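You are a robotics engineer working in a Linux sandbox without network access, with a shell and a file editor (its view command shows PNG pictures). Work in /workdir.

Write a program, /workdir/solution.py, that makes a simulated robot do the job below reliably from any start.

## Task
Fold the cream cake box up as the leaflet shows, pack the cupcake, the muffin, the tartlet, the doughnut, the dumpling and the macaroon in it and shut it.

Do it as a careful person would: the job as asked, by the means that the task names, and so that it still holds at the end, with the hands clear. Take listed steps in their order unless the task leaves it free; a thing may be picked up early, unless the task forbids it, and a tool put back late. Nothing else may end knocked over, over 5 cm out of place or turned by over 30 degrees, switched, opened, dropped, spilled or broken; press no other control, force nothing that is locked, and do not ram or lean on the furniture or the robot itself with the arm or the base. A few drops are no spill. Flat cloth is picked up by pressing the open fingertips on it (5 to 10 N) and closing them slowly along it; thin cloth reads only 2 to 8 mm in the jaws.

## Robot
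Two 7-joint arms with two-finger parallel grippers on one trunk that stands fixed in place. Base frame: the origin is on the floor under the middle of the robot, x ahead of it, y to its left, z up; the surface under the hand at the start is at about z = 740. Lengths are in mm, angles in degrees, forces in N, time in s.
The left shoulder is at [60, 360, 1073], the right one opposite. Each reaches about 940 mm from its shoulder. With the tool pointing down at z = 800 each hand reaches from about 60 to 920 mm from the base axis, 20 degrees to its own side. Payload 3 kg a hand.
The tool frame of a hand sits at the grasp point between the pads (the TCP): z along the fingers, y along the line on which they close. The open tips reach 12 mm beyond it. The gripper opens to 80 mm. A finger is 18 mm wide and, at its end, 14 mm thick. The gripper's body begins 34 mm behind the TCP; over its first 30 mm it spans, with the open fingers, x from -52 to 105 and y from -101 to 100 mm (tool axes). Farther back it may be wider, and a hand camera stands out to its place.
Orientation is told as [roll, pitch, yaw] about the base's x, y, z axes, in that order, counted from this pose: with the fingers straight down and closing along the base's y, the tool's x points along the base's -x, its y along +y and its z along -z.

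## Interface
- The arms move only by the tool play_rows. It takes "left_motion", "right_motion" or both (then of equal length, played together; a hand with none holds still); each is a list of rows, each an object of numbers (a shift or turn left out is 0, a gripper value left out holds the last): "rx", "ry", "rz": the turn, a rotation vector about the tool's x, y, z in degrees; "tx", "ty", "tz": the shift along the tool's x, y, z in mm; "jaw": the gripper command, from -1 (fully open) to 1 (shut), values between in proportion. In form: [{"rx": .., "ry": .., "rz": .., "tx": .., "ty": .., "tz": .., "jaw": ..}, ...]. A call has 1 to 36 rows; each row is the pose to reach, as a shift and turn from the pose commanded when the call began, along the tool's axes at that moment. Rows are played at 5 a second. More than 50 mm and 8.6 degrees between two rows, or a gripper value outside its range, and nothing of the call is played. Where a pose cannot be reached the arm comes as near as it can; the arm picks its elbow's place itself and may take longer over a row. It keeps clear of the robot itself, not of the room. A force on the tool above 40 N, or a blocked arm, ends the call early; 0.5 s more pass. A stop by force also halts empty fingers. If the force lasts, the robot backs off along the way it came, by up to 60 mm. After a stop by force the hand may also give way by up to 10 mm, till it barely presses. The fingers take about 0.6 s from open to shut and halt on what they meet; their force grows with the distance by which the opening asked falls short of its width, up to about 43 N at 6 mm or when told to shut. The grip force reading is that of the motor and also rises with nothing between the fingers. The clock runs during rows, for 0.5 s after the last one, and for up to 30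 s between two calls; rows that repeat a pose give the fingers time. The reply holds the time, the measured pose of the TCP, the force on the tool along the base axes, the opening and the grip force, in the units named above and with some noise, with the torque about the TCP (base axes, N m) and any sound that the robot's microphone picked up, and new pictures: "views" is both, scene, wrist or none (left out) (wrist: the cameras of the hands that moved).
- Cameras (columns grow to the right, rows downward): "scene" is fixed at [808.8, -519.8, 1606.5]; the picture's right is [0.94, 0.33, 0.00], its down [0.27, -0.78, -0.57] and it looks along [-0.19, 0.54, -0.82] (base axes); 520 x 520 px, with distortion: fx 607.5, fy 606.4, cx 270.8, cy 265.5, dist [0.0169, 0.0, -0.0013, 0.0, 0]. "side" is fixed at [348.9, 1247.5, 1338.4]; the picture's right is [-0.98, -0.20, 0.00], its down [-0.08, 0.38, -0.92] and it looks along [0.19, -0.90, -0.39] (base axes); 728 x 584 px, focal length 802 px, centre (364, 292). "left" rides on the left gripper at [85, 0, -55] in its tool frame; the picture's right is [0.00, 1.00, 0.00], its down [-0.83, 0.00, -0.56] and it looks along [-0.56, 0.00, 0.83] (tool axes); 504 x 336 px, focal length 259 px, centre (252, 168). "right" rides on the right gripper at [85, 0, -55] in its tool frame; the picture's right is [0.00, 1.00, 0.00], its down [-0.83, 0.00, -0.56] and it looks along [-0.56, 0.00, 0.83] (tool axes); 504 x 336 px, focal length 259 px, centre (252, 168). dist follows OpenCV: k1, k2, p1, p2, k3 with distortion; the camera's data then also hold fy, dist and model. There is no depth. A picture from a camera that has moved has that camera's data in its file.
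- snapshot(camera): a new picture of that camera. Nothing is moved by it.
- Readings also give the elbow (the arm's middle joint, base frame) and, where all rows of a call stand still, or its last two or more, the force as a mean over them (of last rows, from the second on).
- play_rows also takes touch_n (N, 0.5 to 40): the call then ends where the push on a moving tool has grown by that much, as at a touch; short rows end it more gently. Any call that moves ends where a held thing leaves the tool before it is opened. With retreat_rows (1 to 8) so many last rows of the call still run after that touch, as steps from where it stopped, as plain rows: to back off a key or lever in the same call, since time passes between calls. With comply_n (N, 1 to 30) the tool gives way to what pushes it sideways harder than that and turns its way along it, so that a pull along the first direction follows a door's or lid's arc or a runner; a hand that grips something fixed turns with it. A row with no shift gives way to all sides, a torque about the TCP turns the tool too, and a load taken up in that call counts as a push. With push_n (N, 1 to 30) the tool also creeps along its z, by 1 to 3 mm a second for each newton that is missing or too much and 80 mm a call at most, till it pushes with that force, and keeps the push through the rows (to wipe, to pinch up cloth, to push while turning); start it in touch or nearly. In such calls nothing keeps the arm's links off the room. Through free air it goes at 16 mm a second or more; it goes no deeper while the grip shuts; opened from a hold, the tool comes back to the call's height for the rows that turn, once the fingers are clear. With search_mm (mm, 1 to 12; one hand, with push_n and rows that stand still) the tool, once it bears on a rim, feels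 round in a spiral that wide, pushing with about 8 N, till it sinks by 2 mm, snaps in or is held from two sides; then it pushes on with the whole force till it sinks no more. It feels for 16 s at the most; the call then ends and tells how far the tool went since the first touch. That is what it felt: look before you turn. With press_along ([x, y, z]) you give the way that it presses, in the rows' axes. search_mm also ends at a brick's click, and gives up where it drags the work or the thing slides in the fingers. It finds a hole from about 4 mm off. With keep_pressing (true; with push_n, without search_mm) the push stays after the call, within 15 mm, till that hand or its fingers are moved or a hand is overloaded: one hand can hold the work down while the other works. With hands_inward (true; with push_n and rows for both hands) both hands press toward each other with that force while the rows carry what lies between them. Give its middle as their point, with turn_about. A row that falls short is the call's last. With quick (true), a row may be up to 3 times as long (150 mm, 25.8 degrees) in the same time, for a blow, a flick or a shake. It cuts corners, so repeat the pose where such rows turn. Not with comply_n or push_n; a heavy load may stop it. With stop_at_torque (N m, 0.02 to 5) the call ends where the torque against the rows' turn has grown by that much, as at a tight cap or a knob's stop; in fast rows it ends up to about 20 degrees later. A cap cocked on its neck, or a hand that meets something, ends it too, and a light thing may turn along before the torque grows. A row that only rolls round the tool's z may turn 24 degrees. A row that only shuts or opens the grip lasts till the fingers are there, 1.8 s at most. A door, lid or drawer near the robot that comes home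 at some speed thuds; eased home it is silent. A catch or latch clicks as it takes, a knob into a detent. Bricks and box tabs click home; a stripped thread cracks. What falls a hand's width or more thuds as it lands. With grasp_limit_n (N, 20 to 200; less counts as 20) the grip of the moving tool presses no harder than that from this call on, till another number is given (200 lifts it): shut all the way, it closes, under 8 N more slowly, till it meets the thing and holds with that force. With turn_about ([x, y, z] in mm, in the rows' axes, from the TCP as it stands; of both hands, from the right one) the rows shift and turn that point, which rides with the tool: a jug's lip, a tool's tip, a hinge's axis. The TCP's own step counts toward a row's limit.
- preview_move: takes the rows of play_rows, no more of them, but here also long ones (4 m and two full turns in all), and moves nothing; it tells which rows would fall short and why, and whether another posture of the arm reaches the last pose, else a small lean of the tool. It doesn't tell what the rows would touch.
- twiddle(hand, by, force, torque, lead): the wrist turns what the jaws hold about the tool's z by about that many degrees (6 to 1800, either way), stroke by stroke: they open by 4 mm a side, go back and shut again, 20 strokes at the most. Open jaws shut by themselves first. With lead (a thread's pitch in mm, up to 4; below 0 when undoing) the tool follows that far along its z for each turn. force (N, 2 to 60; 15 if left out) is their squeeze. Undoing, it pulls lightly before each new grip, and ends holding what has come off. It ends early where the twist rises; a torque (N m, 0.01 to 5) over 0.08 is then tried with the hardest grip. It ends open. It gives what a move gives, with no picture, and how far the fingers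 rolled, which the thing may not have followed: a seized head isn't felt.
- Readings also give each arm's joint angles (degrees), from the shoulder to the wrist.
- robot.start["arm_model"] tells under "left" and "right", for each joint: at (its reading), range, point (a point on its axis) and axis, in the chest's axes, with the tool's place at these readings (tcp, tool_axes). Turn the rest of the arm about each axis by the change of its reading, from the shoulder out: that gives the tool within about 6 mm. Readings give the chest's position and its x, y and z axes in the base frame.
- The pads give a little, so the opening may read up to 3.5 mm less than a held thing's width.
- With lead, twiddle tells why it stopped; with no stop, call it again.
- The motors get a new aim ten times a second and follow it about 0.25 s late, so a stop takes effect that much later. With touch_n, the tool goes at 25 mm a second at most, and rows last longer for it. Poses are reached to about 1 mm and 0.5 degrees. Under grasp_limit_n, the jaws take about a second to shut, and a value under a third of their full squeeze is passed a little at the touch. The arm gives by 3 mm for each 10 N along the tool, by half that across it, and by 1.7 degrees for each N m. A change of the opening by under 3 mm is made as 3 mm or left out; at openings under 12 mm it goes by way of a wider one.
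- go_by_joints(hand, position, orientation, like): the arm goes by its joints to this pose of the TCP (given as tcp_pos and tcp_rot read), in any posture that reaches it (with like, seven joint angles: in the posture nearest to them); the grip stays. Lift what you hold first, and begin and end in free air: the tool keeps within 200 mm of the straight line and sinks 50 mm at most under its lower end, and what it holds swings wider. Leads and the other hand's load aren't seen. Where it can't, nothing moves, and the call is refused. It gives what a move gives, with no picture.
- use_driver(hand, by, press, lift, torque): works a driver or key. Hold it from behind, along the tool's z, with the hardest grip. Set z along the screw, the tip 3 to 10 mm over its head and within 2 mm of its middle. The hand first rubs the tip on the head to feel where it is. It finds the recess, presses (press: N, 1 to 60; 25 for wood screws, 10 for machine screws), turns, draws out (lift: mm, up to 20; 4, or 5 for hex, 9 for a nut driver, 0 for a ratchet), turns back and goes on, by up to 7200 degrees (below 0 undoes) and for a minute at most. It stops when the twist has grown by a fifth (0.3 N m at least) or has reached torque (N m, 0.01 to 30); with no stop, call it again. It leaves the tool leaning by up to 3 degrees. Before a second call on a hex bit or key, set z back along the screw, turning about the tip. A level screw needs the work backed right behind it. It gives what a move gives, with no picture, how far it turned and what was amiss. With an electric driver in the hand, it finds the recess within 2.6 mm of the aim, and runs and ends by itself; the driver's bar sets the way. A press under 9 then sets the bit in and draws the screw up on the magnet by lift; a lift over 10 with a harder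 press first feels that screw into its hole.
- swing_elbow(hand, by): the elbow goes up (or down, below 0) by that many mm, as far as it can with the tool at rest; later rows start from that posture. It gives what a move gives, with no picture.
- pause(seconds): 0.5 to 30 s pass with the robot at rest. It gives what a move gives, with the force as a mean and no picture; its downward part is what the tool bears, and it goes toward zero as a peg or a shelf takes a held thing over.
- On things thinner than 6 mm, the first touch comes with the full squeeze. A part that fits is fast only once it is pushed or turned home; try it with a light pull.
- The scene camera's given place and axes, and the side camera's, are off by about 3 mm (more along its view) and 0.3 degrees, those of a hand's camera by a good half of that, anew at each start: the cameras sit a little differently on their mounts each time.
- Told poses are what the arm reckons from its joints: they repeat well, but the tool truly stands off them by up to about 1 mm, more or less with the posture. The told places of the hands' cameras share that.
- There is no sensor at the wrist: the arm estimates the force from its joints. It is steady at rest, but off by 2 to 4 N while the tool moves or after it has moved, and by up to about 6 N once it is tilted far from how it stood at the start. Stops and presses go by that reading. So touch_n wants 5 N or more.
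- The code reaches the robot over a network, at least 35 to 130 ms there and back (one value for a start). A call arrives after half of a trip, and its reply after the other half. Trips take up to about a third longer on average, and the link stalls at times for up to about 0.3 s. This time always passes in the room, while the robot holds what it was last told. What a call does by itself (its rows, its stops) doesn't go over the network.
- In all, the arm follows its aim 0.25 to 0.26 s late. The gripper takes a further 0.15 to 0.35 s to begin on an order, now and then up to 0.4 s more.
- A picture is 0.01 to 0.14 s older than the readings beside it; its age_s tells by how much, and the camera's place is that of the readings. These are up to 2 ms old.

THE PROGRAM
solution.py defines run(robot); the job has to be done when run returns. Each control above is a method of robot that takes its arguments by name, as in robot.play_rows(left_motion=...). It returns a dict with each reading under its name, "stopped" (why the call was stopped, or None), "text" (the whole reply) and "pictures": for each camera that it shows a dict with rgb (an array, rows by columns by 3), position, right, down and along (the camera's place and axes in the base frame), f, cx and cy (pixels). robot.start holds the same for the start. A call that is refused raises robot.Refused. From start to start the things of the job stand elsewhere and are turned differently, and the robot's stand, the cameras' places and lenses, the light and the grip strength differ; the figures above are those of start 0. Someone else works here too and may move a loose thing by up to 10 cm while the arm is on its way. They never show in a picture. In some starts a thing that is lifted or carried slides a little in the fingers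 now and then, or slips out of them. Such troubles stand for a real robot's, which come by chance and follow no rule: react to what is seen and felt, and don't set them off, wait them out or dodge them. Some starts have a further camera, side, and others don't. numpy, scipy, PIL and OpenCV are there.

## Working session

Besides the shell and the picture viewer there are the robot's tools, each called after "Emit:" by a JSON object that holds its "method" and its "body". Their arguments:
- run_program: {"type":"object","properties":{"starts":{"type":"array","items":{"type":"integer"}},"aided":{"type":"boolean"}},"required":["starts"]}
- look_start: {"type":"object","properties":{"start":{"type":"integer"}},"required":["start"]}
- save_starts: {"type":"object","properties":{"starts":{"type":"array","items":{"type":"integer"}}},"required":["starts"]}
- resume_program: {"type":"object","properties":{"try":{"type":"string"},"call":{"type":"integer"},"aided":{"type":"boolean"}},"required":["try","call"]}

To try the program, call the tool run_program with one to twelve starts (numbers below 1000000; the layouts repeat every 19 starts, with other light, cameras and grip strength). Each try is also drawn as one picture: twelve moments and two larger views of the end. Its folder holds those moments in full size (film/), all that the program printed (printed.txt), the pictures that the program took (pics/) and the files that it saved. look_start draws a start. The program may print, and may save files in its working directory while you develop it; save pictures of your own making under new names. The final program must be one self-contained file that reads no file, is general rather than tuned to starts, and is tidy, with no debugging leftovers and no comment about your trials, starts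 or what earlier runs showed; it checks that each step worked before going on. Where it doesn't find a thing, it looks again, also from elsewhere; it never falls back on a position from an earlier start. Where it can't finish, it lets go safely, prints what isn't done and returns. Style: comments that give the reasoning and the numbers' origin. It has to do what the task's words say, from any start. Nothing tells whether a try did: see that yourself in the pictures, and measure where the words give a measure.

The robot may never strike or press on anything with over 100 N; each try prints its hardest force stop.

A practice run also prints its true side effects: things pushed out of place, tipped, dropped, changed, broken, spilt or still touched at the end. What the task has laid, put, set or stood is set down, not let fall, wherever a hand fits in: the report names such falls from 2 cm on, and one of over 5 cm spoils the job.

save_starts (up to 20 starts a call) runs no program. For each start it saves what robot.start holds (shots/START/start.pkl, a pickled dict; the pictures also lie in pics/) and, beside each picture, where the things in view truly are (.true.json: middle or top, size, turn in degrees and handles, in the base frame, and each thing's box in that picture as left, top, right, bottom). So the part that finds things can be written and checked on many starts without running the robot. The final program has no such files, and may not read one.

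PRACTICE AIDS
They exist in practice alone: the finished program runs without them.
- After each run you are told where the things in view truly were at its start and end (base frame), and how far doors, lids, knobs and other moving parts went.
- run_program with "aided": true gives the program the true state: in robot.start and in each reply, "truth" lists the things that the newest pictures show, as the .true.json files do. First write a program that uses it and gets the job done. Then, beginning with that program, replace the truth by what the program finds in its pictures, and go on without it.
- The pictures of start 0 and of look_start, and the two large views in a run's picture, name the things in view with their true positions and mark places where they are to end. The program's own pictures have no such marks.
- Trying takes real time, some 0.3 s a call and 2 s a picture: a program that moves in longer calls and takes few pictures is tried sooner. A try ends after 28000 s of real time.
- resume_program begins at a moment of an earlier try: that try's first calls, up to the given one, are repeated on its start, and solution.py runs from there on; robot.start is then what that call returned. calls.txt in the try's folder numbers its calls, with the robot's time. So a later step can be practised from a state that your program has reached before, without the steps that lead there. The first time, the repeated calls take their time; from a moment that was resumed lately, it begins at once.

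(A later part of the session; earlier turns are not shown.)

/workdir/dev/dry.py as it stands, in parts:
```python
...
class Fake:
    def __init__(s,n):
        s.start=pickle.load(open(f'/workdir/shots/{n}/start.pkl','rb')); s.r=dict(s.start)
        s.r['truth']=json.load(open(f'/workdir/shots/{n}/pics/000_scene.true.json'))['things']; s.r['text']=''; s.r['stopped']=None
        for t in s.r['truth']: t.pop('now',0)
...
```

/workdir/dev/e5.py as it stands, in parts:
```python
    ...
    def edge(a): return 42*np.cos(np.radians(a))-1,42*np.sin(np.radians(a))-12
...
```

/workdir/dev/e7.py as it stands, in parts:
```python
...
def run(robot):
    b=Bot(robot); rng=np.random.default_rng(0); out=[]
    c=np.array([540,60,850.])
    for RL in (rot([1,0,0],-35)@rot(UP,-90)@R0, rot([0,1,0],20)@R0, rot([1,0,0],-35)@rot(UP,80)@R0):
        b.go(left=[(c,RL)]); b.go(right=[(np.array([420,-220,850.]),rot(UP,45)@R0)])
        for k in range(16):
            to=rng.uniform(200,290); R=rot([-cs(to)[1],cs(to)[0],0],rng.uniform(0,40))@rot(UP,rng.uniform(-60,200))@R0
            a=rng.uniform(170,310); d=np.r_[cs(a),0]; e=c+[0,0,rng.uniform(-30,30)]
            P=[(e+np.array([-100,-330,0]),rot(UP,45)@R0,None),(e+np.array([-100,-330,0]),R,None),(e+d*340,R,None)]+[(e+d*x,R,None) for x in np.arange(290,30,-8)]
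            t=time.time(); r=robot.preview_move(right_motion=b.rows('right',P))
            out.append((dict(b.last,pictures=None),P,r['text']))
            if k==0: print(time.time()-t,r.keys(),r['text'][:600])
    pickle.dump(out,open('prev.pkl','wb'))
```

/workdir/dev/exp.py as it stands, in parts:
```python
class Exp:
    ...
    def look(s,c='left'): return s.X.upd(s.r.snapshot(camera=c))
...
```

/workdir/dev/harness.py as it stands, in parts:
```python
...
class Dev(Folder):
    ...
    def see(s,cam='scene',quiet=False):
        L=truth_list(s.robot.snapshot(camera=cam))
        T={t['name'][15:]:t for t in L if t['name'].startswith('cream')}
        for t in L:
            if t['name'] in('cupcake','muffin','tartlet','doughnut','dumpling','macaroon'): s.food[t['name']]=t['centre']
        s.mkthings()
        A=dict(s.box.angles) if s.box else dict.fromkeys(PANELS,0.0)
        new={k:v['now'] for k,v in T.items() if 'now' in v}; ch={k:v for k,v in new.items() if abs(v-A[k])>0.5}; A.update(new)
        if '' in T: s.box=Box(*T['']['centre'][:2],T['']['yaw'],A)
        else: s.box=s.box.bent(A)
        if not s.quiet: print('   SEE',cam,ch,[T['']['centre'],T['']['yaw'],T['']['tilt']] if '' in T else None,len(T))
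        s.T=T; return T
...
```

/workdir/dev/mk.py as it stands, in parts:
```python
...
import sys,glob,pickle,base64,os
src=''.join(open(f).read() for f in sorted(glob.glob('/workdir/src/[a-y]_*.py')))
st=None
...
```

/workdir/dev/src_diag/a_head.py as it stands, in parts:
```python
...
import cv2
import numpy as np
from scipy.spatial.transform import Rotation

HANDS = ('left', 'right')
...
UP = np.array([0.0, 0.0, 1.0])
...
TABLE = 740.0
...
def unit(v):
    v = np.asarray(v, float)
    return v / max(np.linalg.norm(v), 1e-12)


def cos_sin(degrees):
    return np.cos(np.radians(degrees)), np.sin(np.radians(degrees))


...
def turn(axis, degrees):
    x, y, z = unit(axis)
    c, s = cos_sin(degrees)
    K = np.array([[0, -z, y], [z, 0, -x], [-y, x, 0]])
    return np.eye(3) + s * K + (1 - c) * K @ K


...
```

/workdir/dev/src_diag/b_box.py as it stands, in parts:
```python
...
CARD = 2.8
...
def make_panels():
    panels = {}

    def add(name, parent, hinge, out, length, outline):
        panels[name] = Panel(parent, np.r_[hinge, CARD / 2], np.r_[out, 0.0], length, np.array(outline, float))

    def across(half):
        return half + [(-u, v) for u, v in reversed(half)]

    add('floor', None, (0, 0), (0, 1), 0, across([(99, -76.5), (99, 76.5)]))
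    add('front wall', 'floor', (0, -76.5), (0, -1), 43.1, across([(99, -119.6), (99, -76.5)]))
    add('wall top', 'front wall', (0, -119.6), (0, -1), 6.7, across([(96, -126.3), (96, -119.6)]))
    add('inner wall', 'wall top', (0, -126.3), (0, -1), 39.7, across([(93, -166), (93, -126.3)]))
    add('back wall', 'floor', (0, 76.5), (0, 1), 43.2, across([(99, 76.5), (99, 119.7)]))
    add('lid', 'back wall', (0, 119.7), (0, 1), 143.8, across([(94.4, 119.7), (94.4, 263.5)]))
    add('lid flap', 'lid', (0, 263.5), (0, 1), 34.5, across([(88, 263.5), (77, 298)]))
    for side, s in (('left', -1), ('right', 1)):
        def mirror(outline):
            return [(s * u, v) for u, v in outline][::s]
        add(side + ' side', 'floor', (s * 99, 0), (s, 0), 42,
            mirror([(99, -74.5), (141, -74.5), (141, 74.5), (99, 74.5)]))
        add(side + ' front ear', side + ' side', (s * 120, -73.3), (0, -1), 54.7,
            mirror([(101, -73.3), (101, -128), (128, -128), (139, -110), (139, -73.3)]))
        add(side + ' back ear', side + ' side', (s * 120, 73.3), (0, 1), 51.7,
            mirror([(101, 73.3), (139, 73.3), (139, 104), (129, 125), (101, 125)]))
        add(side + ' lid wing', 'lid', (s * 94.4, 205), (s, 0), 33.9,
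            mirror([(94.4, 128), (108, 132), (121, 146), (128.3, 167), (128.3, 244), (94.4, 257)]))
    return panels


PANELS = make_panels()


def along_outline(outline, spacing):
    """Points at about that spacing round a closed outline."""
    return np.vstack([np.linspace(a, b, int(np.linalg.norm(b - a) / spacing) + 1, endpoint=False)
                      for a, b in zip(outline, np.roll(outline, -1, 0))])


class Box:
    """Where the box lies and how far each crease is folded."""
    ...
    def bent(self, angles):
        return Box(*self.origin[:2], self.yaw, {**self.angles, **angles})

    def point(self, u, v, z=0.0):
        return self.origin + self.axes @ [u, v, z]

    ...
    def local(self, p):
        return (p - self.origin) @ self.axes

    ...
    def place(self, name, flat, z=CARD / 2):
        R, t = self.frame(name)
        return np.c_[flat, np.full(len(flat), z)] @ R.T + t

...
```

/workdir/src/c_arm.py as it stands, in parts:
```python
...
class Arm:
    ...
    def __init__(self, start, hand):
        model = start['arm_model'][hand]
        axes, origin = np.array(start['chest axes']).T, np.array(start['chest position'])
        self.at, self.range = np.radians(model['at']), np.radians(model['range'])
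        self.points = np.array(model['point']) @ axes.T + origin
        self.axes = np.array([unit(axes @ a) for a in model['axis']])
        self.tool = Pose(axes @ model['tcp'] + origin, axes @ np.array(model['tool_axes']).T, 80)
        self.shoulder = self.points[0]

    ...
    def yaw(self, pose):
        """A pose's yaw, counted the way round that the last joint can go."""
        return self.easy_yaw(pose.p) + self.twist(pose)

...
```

View /workdir/dev/a.png

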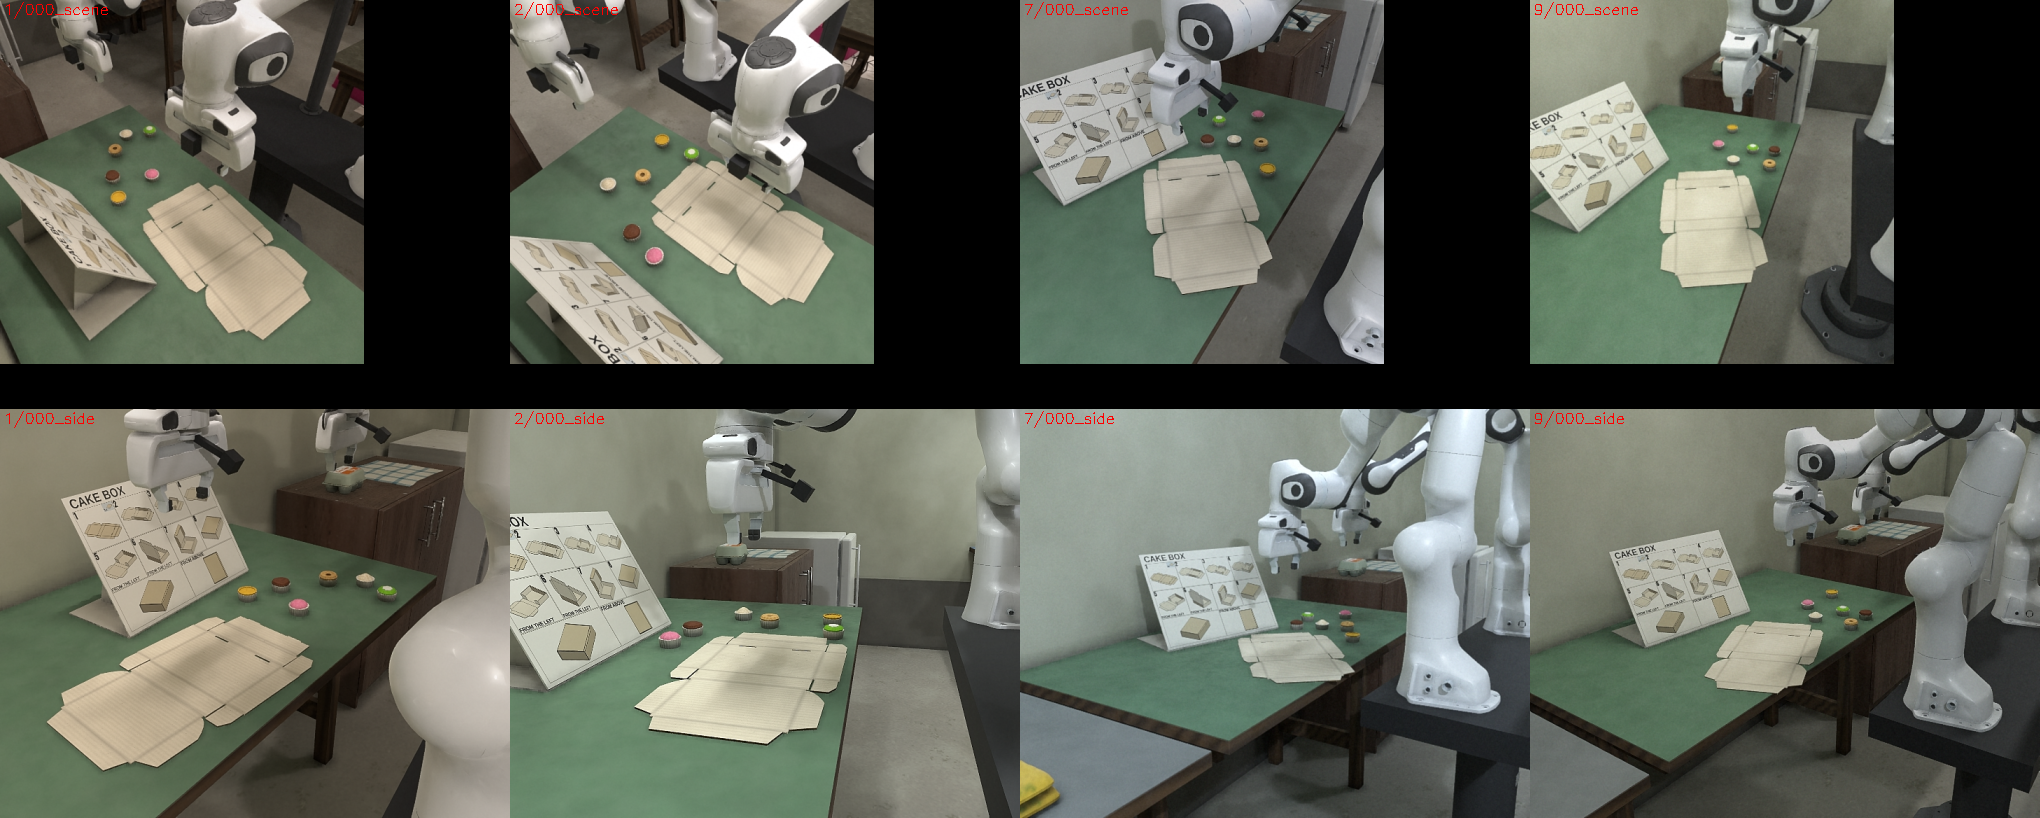

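```bash
cd /workdir
cat > src/d_sight.py <<'E'

# ---------------------------------------------------------------------------- seeing
# Everything is found by its silhouette against the green table. A shape is a list of convex
# parts, each given by its corners; a placing is x, y and yaw.
CUP = 23.0             # radius of the pastries' paper cups at their rim
CUP_HEIGHT = 22.0
# How far a camera may sit from where it is said to: mm and degrees, in its own axes.
MOUNT_SPREAD = {True: [1.7, 1.7, 2.5, 0.17, 0.17, 0.17], False: [3, 3, 6, 0.3, 0.3, 0.3]}


def circle(radius, z, count=24):
    c, s = cos_sin(np.arange(count) * 360 / count)
    return np.c_[radius * c, radius * s, np.full(count, z)]


def placed(points, x, y, yaw=0.0):
    return points @ turn(UP, yaw).T + [x, y, TABLE]


def grid(*axes):
    return np.stack(np.meshgrid(*axes, indexing='ij'), -1).reshape(-1, len(axes)).astype(float)


def board(rise, across):
    """Points on the leaflet, which leans back from the middle of its foot."""
    rise, across = grid(rise, across).T
    return np.c_[rise * 178, across * 210, rise * 265]


def box_shape(box):
    parts = [(name, panel.outline) for name, panel in PANELS.items()] + [('inner wall', tab) for tab in TABS]
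    return [box.place(name, np.vstack([outline, outline]), np.repeat([0, CARD], len(outline))) for name, outline in parts]


class View:
    """A picture with its camera, and which of its pixels show the table."""

    def __init__(self, name, picture, mount):
        self.name, self.picture, self.mount = name, picture, mount
        self.axes = np.array([picture[k] for k in ('right', 'down', 'along')], float)
        self.rgb = cv2.GaussianBlur(np.asarray(picture['rgb'], np.float32), (0, 0), 0.7) + 2
        red, green, blue = np.moveaxis(self.rgb, 2, 0)
        # Each camera has its own colour cast, so the table's tint is taken from the picture. On the
        # log scale of green over red, white things lie 0.25 below it and the table's shadows 0.08.
        tint, warmth = np.log(green / red), np.log(green / blue)
        likely = (tint + warmth > 0.36) & (tint > 0.05) & (green > 25)
        usual = [np.median(x[likely]) if likely.mean() > 0.02 else 0.2 for x in (tint, warmth)]
        table = (tint > usual[0] - 0.12) & (abs(warmth - usual[1]) < 0.35) & (green > 18)
        self.table = cv2.medianBlur(table.astype(np.uint8), 3).astype(np.float32)
        # About 0 on card in any light, and linear in a blend of colours, so blur doesn't shift its steps.
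        self.greenness = green - np.exp(usual[0] - 0.28) * red

    def project(self, points, mount=None):
        """Pixels of points in the base frame; those behind the lens get NaN."""
        mount = self.mount if mount is None else mount
        d = ((points - self.picture['position']) @ self.axes.T - mount[:3]) @ turn(mount[3:], np.linalg.norm(mount[3:]))
        depth = np.where(d[..., 2] > 15, d[..., 2], np.nan)
        x, y = d[..., 0] / depth, d[..., 1] / depth
        if self.picture.get('dist') is not None:
            k1, k2, p1, p2, k3 = self.picture['dist']
            r = np.minimum(x * x + y * y, 1)
            grow = 1 + r * (k1 + r * (k2 + r * k3)) + 2 * (p1 * y + p2 * x)
            x, y = x * grow + p2 * r, y * grow + p1 * r
        f = self.picture['f']
        return np.stack([f * x + self.picture['cx'], (self.picture.get('fy') or f) * y + self.picture['cy']], -1) - 0.5

    def read(self, image, pixels, outside=np.nan):
        rows, columns = np.nan_to_num([pixels[..., 1], pixels[..., 0]], nan=-9)
        return ndimage.map_coordinates(image, [rows, columns], order=1, cval=outside)

    def silhouette(self, pixels, sizes):
        """Points round a shape, as mixes of two corners each, and the outward directions there."""
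        cover, edges = np.zeros(self.table.shape, np.float32), [np.zeros((0, 2), int)]
        for part in np.split(np.arange(len(pixels)), np.cumsum(sizes)[:-1]):
            if np.isfinite(pixels[part]).all():
                hull = part[cv2.convexHull(pixels[part].astype(np.float32), returnPoints=False).ravel()]
                cv2.fillConvexPoly(cover, np.round(8 * pixels[hull]).astype(np.int32), 1, shift=3)
                edges.append(np.c_[hull, np.roll(hull, -1)])
        edges = np.vstack(edges)
        along = pixels[edges[:, 1]] - pixels[edges[:, 0]]
        lengths = np.linalg.norm(along, axis=1)
        ends = np.cumsum(lengths)
        way = np.arange(1, lengths.sum(), 3.0)
        i = np.searchsorted(ends, way)
        mix = np.zeros((len(i), len(pixels)))
        share = (ends[i] - way) / lengths[i]
        mix[np.arange(len(i))[:, None], edges[i]] = np.c_[share, 1 - share]
        outward = along[i, ::-1] * [1, -1] / lengths[i, None]
        free = self.read(cover, mix @ pixels + 2.5 * outward) < 0.1
        return mix[free], outward[free]

    def edges(self, points, outward, reach):
        """How far from each point a thing gives way to the table; NaN if it doesn't within that reach."""
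        steps = np.arange(-reach - 2, reach + 2.1, 0.5)
        table = self.read(self.table, points[:, None] + steps[:, None] * outward[:, None])
        found = (table[:, :-8] < 0.3) & (table[:, 3:-5] < 0.5) & (table[:, 4:-4] >= 0.5) & (table[:, 8:] > 0.7)
        nearest = steps[4:-4][np.argmin(np.where(found, abs(steps[4:-4]), 99), axis=1)]
        steps = nearest[:, None] + np.arange(-2.5, 2, 0.5)
        slope = np.diff(self.read(self.greenness, points[:, None] + steps[..., None] * outward[:, None]))
        weight = np.maximum(slope, 0.01) ** 2
        return np.where(found.any(1), (weight * (steps[:, 1:] - 0.25)).sum(1) / weight.sum(1), np.nan)

    def verdict(self, shape, reach=2):
        """At how many points of a shape's silhouette there is an edge, and at how many there is bare table."""
        pixels = self.project(np.vstack(shape))
        mix, outward = self.silhouette(pixels, [len(part) for part in shape])
        near = np.nan_to_num(1 - (self.edges(mix @ pixels, outward, reach) / (reach + 1)) ** 2)
        return np.array([near.sum(), (self.read(self.table, mix @ pixels - reach * outward) > 0.5).sum()])


def agreement(views, shape, reach=2):
    return sum(view.verdict(shape, reach) for view in views) @ [1, -1]


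def fit(views, shape_of, start, spread, reaches=(10, 7, 4, 3, 3), mounts=False):
    """Adjusts the numbers that make a shape, each known to about `spread`, till its silhouette lies on the
    pictures' edges. With `mounts` the cameras' seats are adjusted too."""
    cameras = {view.name: view.mount for view in views} if mounts else {}
    count = len(start)
    spread = np.concatenate([spread] + [MOUNT_SPREAD[name in HANDS] for name in cameras])
    x = np.concatenate([start, *cameras.values()])
    start = np.r_[start, np.zeros(6 * len(cameras))]
    sizes = [len(part) for part in shape_of(x[:count])]

    def pixels_of(x):
        corners, seats = np.vstack(shape_of(x[:count])), dict(zip(cameras, x[count:].reshape(-1, 6)))
        return np.array([view.project(corners, seats.get(view.name)) for view in views])

    for reach in reaches:
        pixels = pixels_of(x)
        slopes = np.nan_to_num(np.stack([pixels_of(x + 0.01 * step) - pixels for step in np.eye(len(x))], -1) / 0.01)
        A, b = [np.diag(1 / spread)], [(start - x) / spread]
        for view, corners, slope in zip(views, pixels, slopes):
            mix, outward = view.silhouette(corners, sizes)
            off = view.edges(mix @ np.nan_to_num(corners), outward, reach)
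            # Neighbouring points err alike, so each counts little; far ones may be some other thing's edge.
            weight = np.nan_to_num(0.7 / np.sqrt(1 + (3 * off / reach) ** 2))
            A.append(np.einsum('nk,nkp->np', outward, np.tensordot(mix, slope, 1)) * weight[:, None])
            b.append(np.nan_to_num(off) * weight)
        x = x + np.linalg.lstsq(np.vstack(A), np.concatenate(b), rcond=None)[0]
    for mount, seat in zip(cameras.values(), x[count:].reshape(-1, 6)):
        mount[:] = seat
    return x[:count]


def search(views, inside, outside, around, span):
    """The placing near `around` that puts the inside points off the table's green and the outside ones on it."""
    points = np.vstack([inside, outside])
    sign = np.r_[np.full(len(inside), -1 / len(inside)), np.full(len(outside), 1 / len(outside))]
    step = np.array([20.0, 20.0, 8.0])
    for _ in range(3):
        xs, ys, yaws = (middle + s * np.arange(-np.ceil(w / s), np.ceil(w / s) + 1) for middle, w, s in zip(around, span, step))
        shifts = grid(xs, ys, [0])[:, None]
        scores = sum(np.array([view.read(soft, view.project(placed(points, 0, 0, yaw) + shifts), 0.5) @ sign for yaw in yaws])
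                     for view in views for soft in [cv2.GaussianBlur(view.table, (0, 0), step[0] / 5)])
        k, i = np.unravel_index(np.argmax(scores), scores.shape)
        around, span, step = np.r_[shifts[i, 0, :2], yaws[k]], 1.5 * step, step / 2.5
    return around


def search_box(views, box, span):
    home = Box(0, 0, 0, box.angles)
    inside, outside, footprint = [], [], []
    for name, panel in PANELS.items():
        rim = along_outline(panel.outline, 40)
        outward = np.sign(rim - panel.outline.mean(0))
        inside.append(home.place(name, rim - 5 * outward))
        outside.append(home.place(name, rim + 9 * outward))
        footprint.append(home.place(name, panel.outline)[:, :2].astype(np.float32))
    outside = [p for p in np.vstack(outside) if all(cv2.pointPolygonTest(f, tuple(p[:2]), True) < -4 for f in footprint)]
    placing = search(views, np.vstack(inside) - home.origin, outside - home.origin, [*box.origin[:2], box.yaw], span)
    return Box(*placing, box.angles)


def fit_box(views, box, creases=(), **options):
    def box_of(x):
        return Box(*x[:3], {**box.angles, **dict(zip(creases, x[3:]))})

    start = np.r_[box.origin[:2], box.yaw, [box.angles[name] for name in creases]]
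    return box_of(fit(views, lambda x: box_shape(box_of(x)), start, np.r_[6, 6, 3, [10] * len(creases)], **options))


def ear_angle(views, box, name):
    """A folded ear has card behind it, but its cut edge shows as a thin dark line."""
    outline = PANELS[name].outline
    rim = along_outline(outline, 3)
    rim = rim[(abs(rim[:, 0]) > abs(outline[:, 0]).min() + 4) & (abs(rim[:, 1]) > abs(outline[:, 1]).min() + 12)]
    angles = np.arange(0, 160, 1.5)
    points = np.array([box.bent({name: angle}).place(name, rim) for angle in angles])
    score = 0
    for view in views:
        light = np.log(view.rgb[..., 1])
        lines = cv2.morphologyEx(light, cv2.MORPH_BLACKHAT, np.ones((5, 5), np.uint8))
        score = score + np.minimum(view.read(lines, view.project(points), 0), 0.15).mean(1)
    return angles[np.argmax(ndimage.gaussian_filter1d(score, 1.5))]


def find_leaflet(views, box):
    face = board(np.linspace(0.04, 0.96, 5), np.linspace(-0.95, 0.95, 9))
    around = np.vstack([grid([-10], np.linspace(-200, 200, 12), [0]), grid([0, 30, 60], [-222, 222], [0])])
    placing = search(views, face, around, [*box.point(280, 0)[:2], box.yaw], (180, 300, 64))
    return fit(views, lambda x: [placed(board([0, 1], [-1, 1]), *x)], placing, [10, 10, 4])


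def plan_view(view, z, outside):
    """Where a picture shows table, drawn as a plan at that height, on the points of PLAN."""
    return view.read(view.table, view.project(PLAN + UP * (TABLE + z)), outside)


PLAN_STEP = 4
PLAN = grid(np.arange(150, 1150, PLAN_STEP), np.arange(-700, 900, PLAN_STEP), [0]).reshape(250, 400, 3)


def find_table(views):
    """The outline of the table top, as far as it is seen."""
    seen = np.max([ndimage.binary_opening(plan_view(view, 0, 0) > 0.5, iterations=4) for view in views], 0)
    labels = ndimage.label(ndimage.binary_dilation(seen, iterations=8))[0] * seen
    top = PLAN[labels == 1 + np.argmax(np.bincount(labels.ravel(), minlength=2)[1:])]
    return cv2.convexHull(top[:, :2].astype(np.float32))[:, 0]


def find_pastries(views, taken):
    """Round things of a cup's size with table all round them, the surest first; `taken` is where other things stand."""
    radius = np.hypot(*(np.mgrid[-8:9, -8:9] * PLAN_STEP))
    disc, ring = (mask / mask.sum() for mask in (radius <= CUP - 5, (radius >= CUP + 3) & (radius <= CUP + 9)))
    votes = []
    for view in views:
        # A camera that sees bare table there speaks against it; one whose sight is barred says nothing.
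        inner = cv2.filter2D(plan_view(view, CUP_HEIGHT, 0), -1, disc)
        outer = cv2.filter2D(plan_view(view, CUP_HEIGHT, 0), -1, ring)
        votes.append(np.maximum(outer - 0.25, 0) - 3 * inner)
    score, found = np.sum(votes, 0), []
    while score.max() > 0.3 and len(found) < 12:
        p = PLAN[np.unravel_index(np.argmax(score), score.shape)]
        if np.linalg.norm((taken - p)[:, :2], axis=1).min() > CUP - 5:
            found.append((p[:2], score.max()))
        score[np.linalg.norm(PLAN - p, axis=2) < 1.7 * CUP] = 0
    return found
E
python3 - <<'E'
import re
s=open('src/a_head.py').read()
s=s.replace("import numpy as np\n","import numpy as np\nfrom scipy import ndimage\n")
open('src/a_head.py','w').write(s)
s=open('src/b_box.py').read()
s=s.replace("PANELS = make_panels()\n","PANELS = make_panels()\nTABS = [np.array([(38, -166), (40, -170), (68, -170), (70, -166)]) * [s, 1] for s in (-1, 1)]    # on the inner wall\n")
open('src/b_box.py','w').write(s)
E
cat > dev/lib.py <<'E'
import glob,pickle,json,time,sys
exec(''.join(open(f).read() for f in sorted(glob.glob('/workdir/src/[a-y]_*.py'))))
np.set_printoptions(suppress=True,linewidth=200,precision=1)
def draw(view,shapes,sc=1.5,pts=()):
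    im=cv2.resize(np.ascontiguousarray(np.asarray(view.picture['rgb'])[...,::-1]),None,fx=sc,fy=sc,interpolation=cv2.INTER_CUBIC)
    for sh in shapes:
        px=view.project(np.vstack(sh)); mix,out=view.silhouette(px,[len(p) for p in sh]); P=mix@np.nan_to_num(px); e=view.edges(P,out,3)
        for q,x in zip(P,e): cv2.circle(im,tuple(int(round(v)) for v in (q+.5)*sc-.5),1,(255,0,0) if abs(x)<1.2 else (0,0,255),-1)
    for p in pts:
        for q in view.project(p):
            if np.isfinite(q).all(): cv2.circle(im,tuple(int(round(v)) for v in (q+.5)*sc-.5),1,(255,0,255),-1)
    return im
def tile(ims,cols,f='/workdir/dev/a.png'):
    H=max(i.shape[0] for i in ims); W=max(i.shape[1] for i in ims)
    ims=[cv2.copyMakeBorder(i,0,H-i.shape[0],0,W-i.shape[1],0) for i in ims]
    while len(ims)%cols: ims.append(ims[0]*0)
    cv2.imwrite(f,np.vstack([np.hstack(ims[i:i+cols]) for i in range(0,len(ims),cols)]))
def shot(n,cams=('scene','left','right')):
    s=pickle.load(open(f'/workdir/shots/{n}/start.pkl','rb')); T={t['name']:t for c in('scene','side','left','right') for t in json.load(open(f'/workdir/shots/{n}/pics/000_{c}.true.json'))['things']}
    return [View(c,s['pictures'][c],np.zeros(6)) for c in cams],T,s
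FOOD=('cupcake','muffin','tartlet','doughnut','dumpling','macaroon')
E
cat > dev/t1.py <<'E'
exec(open('/workdir/dev/lib.py').read())
ims=[]
for n in map(int,sys.argv[1:]):
    V,T,s=shot(n); t=time.time()
    b=search_box(V,Box(570,150,0),(260,300,180)); t1=time.time()-t
    tb=T['cream cake box']; tr=np.r_[tb['centre'][:2],tb['yaw']]
    e0=np.r_[b.origin[:2],b.yaw]-tr
    b=fit_box(V,b,mounts=True); t2=time.time()-t
    L=find_leaflet(V,b); t3=time.time()-t
    fill=np.vstack([b.place(k,(along_outline(p.outline,10)-p.outline.mean(0))*q+p.outline.mean(0)) for k,p in PANELS.items() for q in(1,.7,.4)])
    P=find_pastries(V,fill); tab=find_table(V)
    print(n,e0,np.r_[b.origin[:2],b.yaw]-tr,[v.verdict(box_shape(b)).astype(int).tolist() for v in V],L,[(round(min(np.linalg.norm(p-T[f]['centre'][:2]) for f in FOOD)),round(float(q),1)) for p,q in P],np.array([t1,t2,t3,time.time()-t]))
    ims+=[draw(v,[box_shape(b),[placed(board([0,1],[-1,1]),*L)]],1,[placed(circle(23,22),*p) for p,_ in P]+[placed(np.c_[along_outline(tab,15),along_outline(tab,15)[:,0]*0],0,0)]) for v in V]
tile(ims[:6],3)
E
python3 dev/t1.py 0 7 3
```

```text
0 [ 2.8 -2.2  0.3] [-0.1 -2.3  0.1] [[224, 0], [233, 0], [80, 1]] [795.7  58.3   3.8] [(3, 1.8), (1, 1.6), (3, 1.5), (3, 1.4), (4, 1.4), (2, 1.0)] [2.2 2.4 2.5 2.7]
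7 [ 3.2 -2.8  0.2] [-0.1 -0.7 -0. ] [[199, 0], [228, 0], [90, 1]] [731.8 263.1 -13.6] [(4, 1.5), (5, 1.2), (5, 1.2), (3, 1.1), (4, 0.9), (1, 0.5)] [1.8 1.9 2.1 2.2]
3 [5.2 0.  0. ] [-0.4  0.3 -0.4] [[243, 0], [253, 0], [93, 0]] [910.9 250.  -16.7] [(5, 1.5), (2, 1.4), (1, 1.2), (7, 1.2), (2, 0.9), (2, 0.9), (379, 0.4)] [1.7 1.9 2.  2.1]
```

View /workdir/dev/a.png

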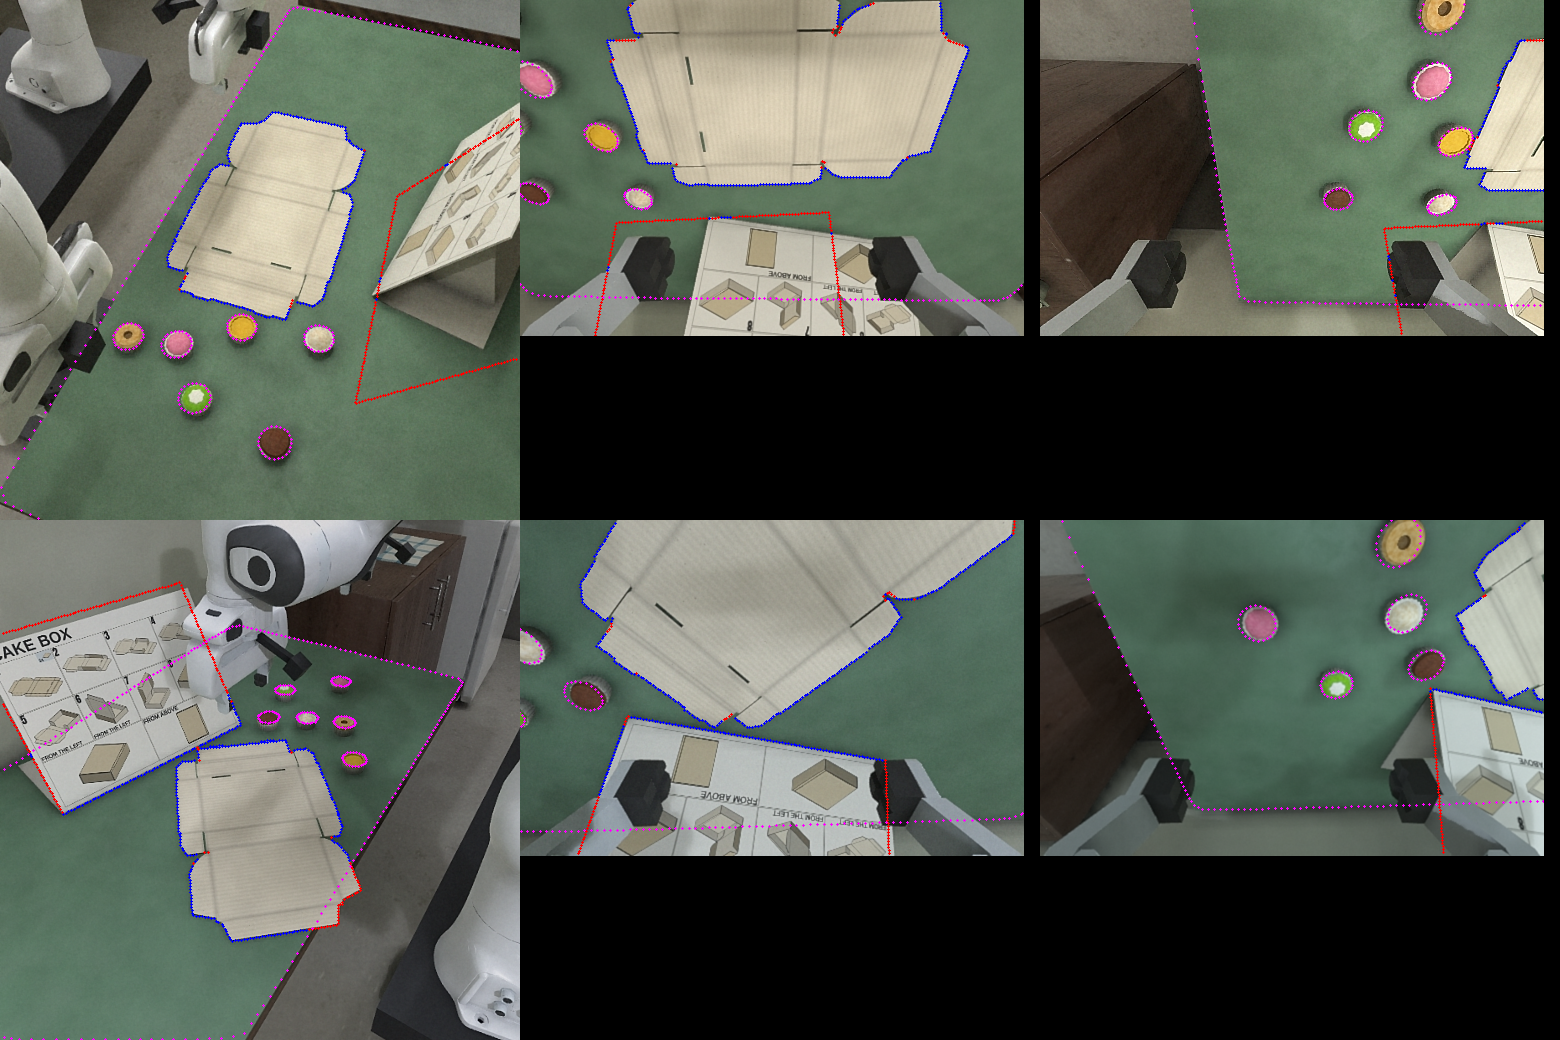

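```bash
cd /workdir && cat > dev/t2.py <<'E'
exec(open('/workdir/dev/lib.py').read())
acc=None; R=2
U,Vv=np.meshgrid(np.arange(-150,150,1/R),np.arange(305,-180,-1/R)); S=np.zeros(U.shape+(3,)); W=np.zeros(U.shape)
for n in range(19):
    V,T,s=shot(n,('scene','left','right','side')); tb=T['cream cake box']; tr=np.r_[tb['centre'][:2],tb['yaw']]
    b=fit_box(V,Box(*tr),mounts=True); print(n,b.local(np.r_[tr[:2],740])[:2],round(b.yaw-tr[2],1),V[1].mount,end='  ' if n%2==0 else '\n')
    v=V[1]; P=np.stack([U,Vv,U*0+CARD],-1)@b.axes.T+b.origin; px=v.project(P).astype(np.float32)
    im=cv2.remap(np.asarray(v.picture['rgb'],np.float32),px[...,0],px[...,1],cv2.INTER_CUBIC); w=(px[...,0]>3)&(px[...,0]<500)&(px[...,1]>3)&(px[...,1]<225)
    S+=im*w[...,None]; W+=w
im=(S/np.maximum(W,1)[...,None]); im=(im[:,1:]+im[:,1:][:,::-1])/2; im=cv2.resize(im.clip(0,255).astype(np.uint8)[:,299:,::-1],None,fx=2,fy=2,interpolation=cv2.INTER_CUBIC)
for o in [p.outline for p in PANELS.values()]+TABS:
    for u,v in along_outline(o,2): cv2.circle(im,(int(round(u*4+.5)),int(round((305-v)*4+.5))),1,(0,0,255),-1)
cv2.imwrite('dev/a.png',np.rot90(im[:,100:]))
E
python3 dev/t2.py
```

```text
0 [0.8 2. ] 0.1 [-1.  -0.6  1.4  0.3  0.  -0.1]  1 [-2.2  4.4] 0.0 [ 0.1 -1.5  7.6 -0.  -0.  -0. ]
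2 [-3.8  2.9] -0.1 [ 0.2 -1.8  2.6  0.1  0.1  0.1]  3 [ 1.  -0.3] -0.3 [-0.9  0.1  2.7  0.3 -0.1  0.1]
4 [1.5 1.3] -0.4 [-2.7 -0.6  0.7  0.2 -0.1 -0.1]  5 [ 0.3 -0.9] -0.0 [-0.1 -1.1 -0.6  0.1  0.  -0.2]
6 [0.1 1. ] 0.4 [-0.4 -2.5  5.   0.1  0.  -0. ]  7 [ 0.5 -0. ] -0.0 [-0.6 -1.1  4.7  0.   0.   0. ]
8 [2.4 2.1] 0.4 [-2.   0.7  3.8  0.3 -0.1  0. ]  9 [1.4 1.1] 0.3 [-0.5 -1.1  3.5  0.3 -0.1 -0.1]
10 [1.7 1.8] -0.1 [-1.1  0.6  5.5  0.1  0.   0. ]  11 [0.2 1.4] -0.4 [-0.9 -0.3  1.1 -0.  -0.1 -0. ]
12 [-1.3  0.4] -0.5 [-0.9 -1.7  1.6  0.1 -0.   0.1]  13 [0.4 2.6] -0.3 [-1.4 -2.8  3.4  0.1 -0.1  0.1]
14 [-0.7  2.3] 0.2 [ 0.4 -4.5  2.9  0.3  0.  -0.1]  15 [-0.2  1.5] 0.2 [-1.7 -1.1  1.2  0.  -0.1 -0. ]
16 [-0.4  2.1] -0.2 [-1.  -1.   1.4  0.1 -0.1 -0.1]  17 [-1.4  2.2] 0.5 [-0.3 -0.9  2.6  0.   0.  -0.1]
18 [-1.5  1. ] 0.3 [ 0.9 -2.1  0.9  0.1  0.1 -0. ]  
```

View /workdir/dev/a.png

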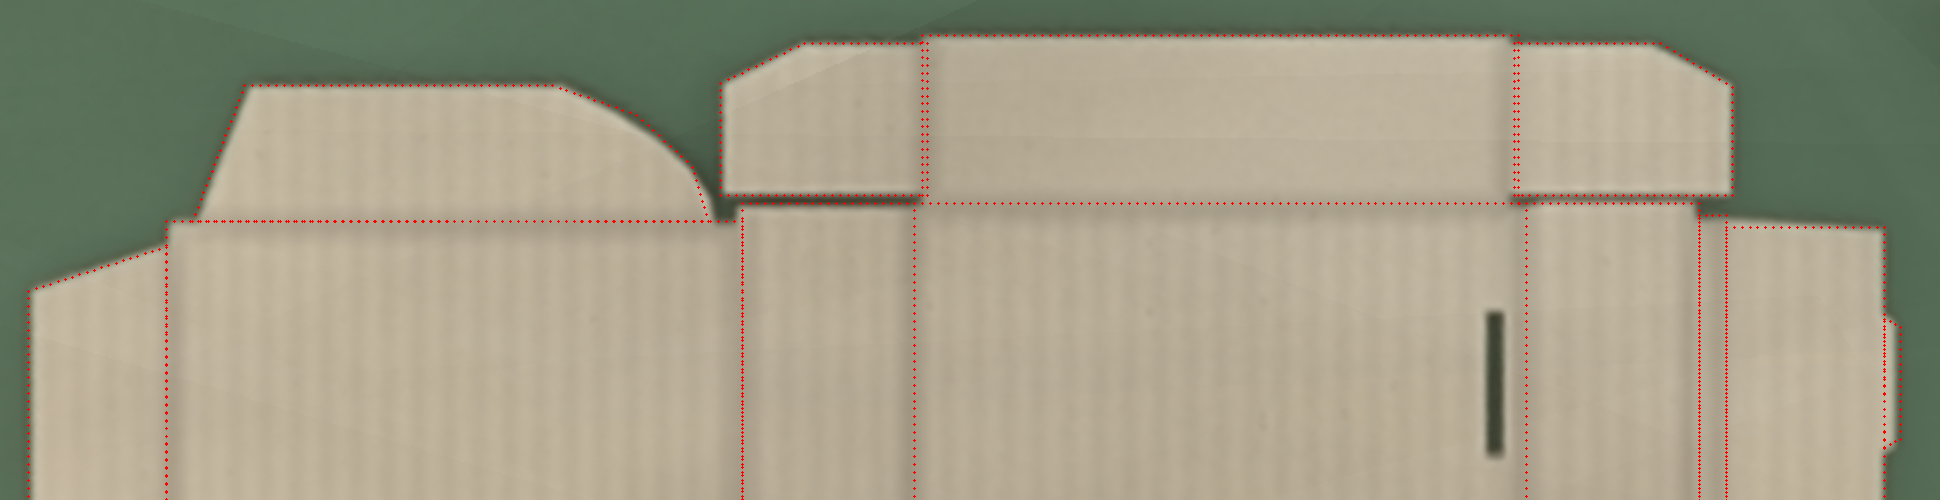

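```bash
cd /workdir && cat > dev/t2.py <<'E'
exec(open('/workdir/dev/lib.py').read())
A=[]
for n in range(19):
    V,T,s=shot(n,('scene','left','right','side')); tb=T['cream cake box']; tr=np.r_[tb['centre'][:2],tb['yaw']]
    b=fit_box(V,Box(*tr),mounts=True); A.append((V,b,b.local(np.r_[tr[:2],740])))
off=np.mean([a[2] for a in A],0); M=np.mean([[v.mount for v in a[0]] for a in A],0); print(off,np.std([a[2] for a in A],0),M.round(2))
E={'flap':((0,298),90,60),'inner':((0,-166),-90,30),'tab':((54,-170),-90,10),'side':((141,0),0,60),'wing':((128.3,205),0,30),'fear':((114,-128),-90,8),'bear':((122,125),90,4),'earside':((139,-90),0,10),'slot':((54,-69.7),90,10),'lidend':((92,263.5),90,1)}
st=np.arange(-5,5.01,.25)
for k,((u,v),h,w) in E.items():
    P=[];O=[]
    for V,b,_ in A:
        b2=Box(*b.point(*off[:2])[:2],b.yaw); vw=V[1]; m0=vw.mount.copy(); vw.mount=m0-M[1]
        for sg in(1,-1):
            o=np.r_[cos_sin(h),0]*[sg,1,1]; t=np.cross(UP,o); L=np.array([sg*u,v,CARD])+np.linspace(-w,w,9)[:,None]*t
            px=vw.project((L[:,None]+st[:,None]*o)@b2.axes.T+b2.origin)
            if not((px[...,1]>3)&(px[...,1]<225)).all(): continue
            P.append(vw.read(np.asarray(vw.picture['rgb'],float)[...,0],px).mean(0))
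            d=px[:,24]-px[:,20]; tt=unit(px[-1,20]-px[0,20]); d=d-(d@tt)[:,None]*tt; n_=np.linalg.norm(d,axis=1); O.append(np.nanmean(vw.edges(px[:,20],d/n_[:,None],3)/n_))
        vw.mount=m0
    p=np.nanmean(P,0); g=np.maximum(-np.diff(p),0)**3
    print(k,len(P),'bright edge',round((g*(st[1:]-.125)).sum()/g.sum(),2),'min',st[p.argmin()],'edges()',round(np.nanmean(O),2))
E
python3 dev/t2.py 2>/dev/null
```

```text
[-0.1  1.5  0. ] [1.5 1.2 0. ] [[-0.1  1.4  8.8 -0.   0.  -0.1]
 [-0.7 -1.2  2.7  0.1 -0.  -0. ]
 [ 0.7 -0.5  0.7  0.1  0.  -0.1]
 [-0.8  0.7  8.6 -0.1 -0.  -0.1]]
flap 18 bright edge 1.05 min 5.0 edges() 2.02
inner 24 bright edge 1.66 min 5.0 edges() 2.43
tab 25 bright edge 0.73 min 4.5 edges() 1.47
side 20 bright edge 0.97 min 5.0 edges() 1.89
wing 21 bright edge 1.57 min 5.0 edges() 2.27
fear 24 bright edge 1.51 min 5.0 edges() 2.15
bear 22 bright edge -0.21 min 4.25 edges() 0.65
earside 22 bright edge 0.74 min 5.0 edges() 1.91
slot 24 bright edge -2.58 min -0.25 edges() nan
lidend 22 bright edge 1.18 min 5.0 edges() 2.19
```

```bash
cd /workdir && cat > dev/t3.py <<'E'
exec(open('/workdir/dev/lib.py').read())
D={}
for n in range(19):
    V,T,s=shot(n,())
    for k,t in T.items():
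        if 'pivot' in t:
            name=k[15:]; a=np.array(t['axis']); o=np.cross(UP,unit(a)); d=(np.array(t['centre'])-t['pivot']); c=T['cream cake box']['centre']
            D.setdefault(name.replace('left ','').replace('right ',''),[]).append((abs(d@o),abs((np.array(t['pivot'])-c)@o)))
for k,v in D.items(): m=np.mean(v,0); print(k,len(v),'hinge %.2f len %.2f end %.2f'%(m[1],2*m[0],m[1]+2*m[0]))
E
python3 dev/t3.py
sed -i 's/self.greenness = green - np.exp(usual\[0\] - 0.28) \* red/self.greenness = green ** 2 - (np.exp(usual[0] - 0.28) * red) ** 2/; s/self.rgb = cv2.GaussianBlur(np.asarray(picture\[.rgb.\], np.float32), (0, 0), 0.7) + 2/self.rgb = np.sqrt(cv2.GaussianBlur(np.asarray(picture["rgb"], np.float32) ** 2, (0, 0), 0.7)) + 2/' src/d_sight.py; python3 dev/t2.py 2>/dev/null | head -9
```

```text
side 28 hinge 98.93 len 43.19 end 142.12
back wall 19 hinge 76.70 len 43.20 end 119.90
back ear 21 hinge 73.42 len 48.38 end 121.80
front wall 18 hinge 76.46 len 43.69 end 120.15
front ear 18 hinge 73.01 len 54.59 end 127.59
lid 9 hinge 119.66 len 143.64 end 263.30
lid wing 10 hinge 94.36 len 32.71 end 127.07
wall top 14 hinge 119.54 len 7.06 end 126.61
inner wall 11 hinge 126.31 len 42.24 end 168.55
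[-0.   1.6  0. ] [1.5 1.2 0. ] [[-0.   0.9  8.6 -0.   0.  -0.1]
 [-0.7 -1.2  2.4  0.1 -0.  -0. ]
 [ 0.8 -0.4  0.4  0.   0.  -0. ]
 [-0.9  0.5  8.9 -0.1 -0.  -0.1]]
flap 18 bright edge 1.11 min 5.0 edges() 1.82
inner 24 bright edge 1.69 min 5.0 edges() 2.25
tab 25 bright edge 0.76 min 4.75 edges() 1.3
side 20 bright edge 0.91 min 5.0 edges() 1.78
wing 21 bright edge 1.6 min 5.0 edges() 2.1
```

```bash
cd /workdir && python3 - <<'E'
s=open('src/d_sight.py').read()
s=s.replace("self.greenness = green ** 2 - (np.exp(usual[0] - 0.28) * red) ** 2","self.greenness = green - np.exp(usual[0] - 0.28) * red")
s=s.replace('np.sqrt(cv2.GaussianBlur(np.asarray(picture["rgb"], np.float32) ** 2, (0, 0), 0.7)) + 2',"cv2.GaussianBlur(np.asarray(picture['rgb'], np.float32), (0, 0), 0.7) + 2")
open('src/d_sight.py','w').write(s)
s=open('src/b_box.py').read()
for a,b in (("39.7, across([(93, -166), (93, -126.3)])","41.3, across([(93.5, -167.6), (96, -126.3)])"),
 ("34.5, across([(88, 263.5), (77, 298)])","35.5, across([(89, 263.5), (77, 299)])"),
 ("(s, 0), 42,","(s, 0), 43,"),("(141, -74.5), (141, 74.5)","(142, -74.5), (142, 74.5)"),
 ("54.7,","56.1,"),("(101, -128), (128, -128), (139, -110), (139, -73.3)","(101, -129.4), (129, -129.4), (140, -110), (140, -73.3)"),
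 ("(139, 73.3), (139, 104), (129, 125)","(140, 73.3), (140, 104), (129.5, 125)"),
 ("33.9,","35.4,"),("(94.4, 128), (108, 132), (121, 146), (128.3, 167), (128.3, 244), (94.4, 257)","(94.4, 126), (108, 131.5), (121, 146), (129.8, 167), (129.8, 244), (94.4, 257)"),
 ("(38, -166), (40, -170), (68, -170), (70, -166)","(38, -167.6), (40, -170.7), (68, -170.7), (70, -167.6)")):
    assert a in s,a; s=s.replace(a,b)
open('src/b_box.py','w').write(s)
E
python3 dev/t2.py 2>/dev/null | head -4
cat > dev/t3.py <<'E'
exec(open('/workdir/dev/lib.py').read())
for n in range(19):
    V,T,s=shot(n,('scene','left','right','side')); tb=T['cream cake box']; b=fit_box(V,Box(*tb['centre'][:2],tb['yaw']),mounts=True)
    L=find_leaflet(V,b)
    sh=lambda x:[placed(board([0,1],[-1,1])*[x[3]/178,x[4]/210,1],*x[:3])]
    x=fit(V,sh,np.r_[L,178,210],[10,10,4,20,10]); print(n,L,x,sum(v.verdict(sh(x)) for v in V),b.local(np.r_[x[:2],740])[:2])
E
python3 dev/t3.py
```

```text
[-0.2  0.5  0. ] [0.9 1.1 0. ] [[-0.1  1.   3.2 -0.1  0.  -0. ]
 [-0.5 -0.6  1.4  0.1 -0.   0. ]
 [ 0.2 -0.3  0.5  0.   0.  -0. ]
 [-0.6  0.8  2.6 -0.  -0.  -0. ]]
0 [818.4  -2.6  15.8] [821.1  -1.9  15.7 177.5 212.5] [ 32.6 309. ] [ 247.4 -122.8]
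1 [747.  -72.7  -1.7] [746.9 -74.6  -1.8 152.8 212.3] [393.6   4. ] [ 221.3 -156.2]
2 [794.7  39.4   2.3] [794.9  39.9   2.1 173.1 207.3] [240.6 154. ] [280.6 -73. ]
3 [912.1 249.  -16.8] [913.4 252.6 -16.6 152.6 212.8] [335.1   2. ] [181.4 138.3]
4 [837.   57.9  11.9] [835.   82.6   0.8 182.  202.9] [122.9 186. ] [252.1 -65.6]
5 [672.5 197.3  -4.5] [673.1 203.1  -4.5 152.8 212.8] [368.2   3. ] [196.4  99.2]
6 [737.1  78.7  -3.4] [736.7  78.8  -4.7 178.  210.2] [147.2 174. ] [289.9 -89.7]
7 [732.6 262.9 -13.7] [733.7 267.3 -13.6 146.4 212.4] [294.8   2. ] [ 170.5 -128.2]
8 [836.2  64.4  -6.4] [836.7  66.7  -6.5 159.3 211.9] [404.6  26. ] [178.6 -57.4]
9 [823.  234.   -7.8] [823.  234.   -7.8 171.4 210.2] [171.1 112. ] [ 188.8 -160.1]
10 [ 804.9 -160.6   -6.1] [ 804.9 -162.4   -7.7  211.4  207.4] [ 34.5 312. ] [ 213.4 -184.2]
11 [906.8 119.8  10.3] [907.3 119.3  10.3 152.7 211.8] [364.7   3. ] [265.8 -91.4]
12 [646.5 211.6  16. ] [648.8 223.6  11.7 176.7 222.8] [ 51.1 376. ] [202.6 -13.6]
13 [827.  179.8  10.6] [827.9 175.9  10.5 151.4 212.8] [383.9   9. ] [ 239.1 -180.3]
14 [832.4  73.7   2.6] [831.8  89.6   2.7 161.6 213.6] [333.1   4. ] [259.  -95.7]
15 [760.  121.7  -3.2] [759.7 116.3  -3.2 150.4 213. ] [381.4   3. ] [183.1  -2.8]
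16 [822.9 148.6  -8.6] [823.1 150.2  -8.6 185.  208.9] [215.3 137. ] [234.8  -5.9]
17 [791.5  15.6  19.5] [796.9  35.8  12.  155.7 234.9] [ 67.4 315. ] [326.  -33.3]
18 [724.9 -19.7  20. ] [725.3 -20.3  20.8 135.1 209.5] [ 35.3 268. ] [ 296.7 -176.5]
```

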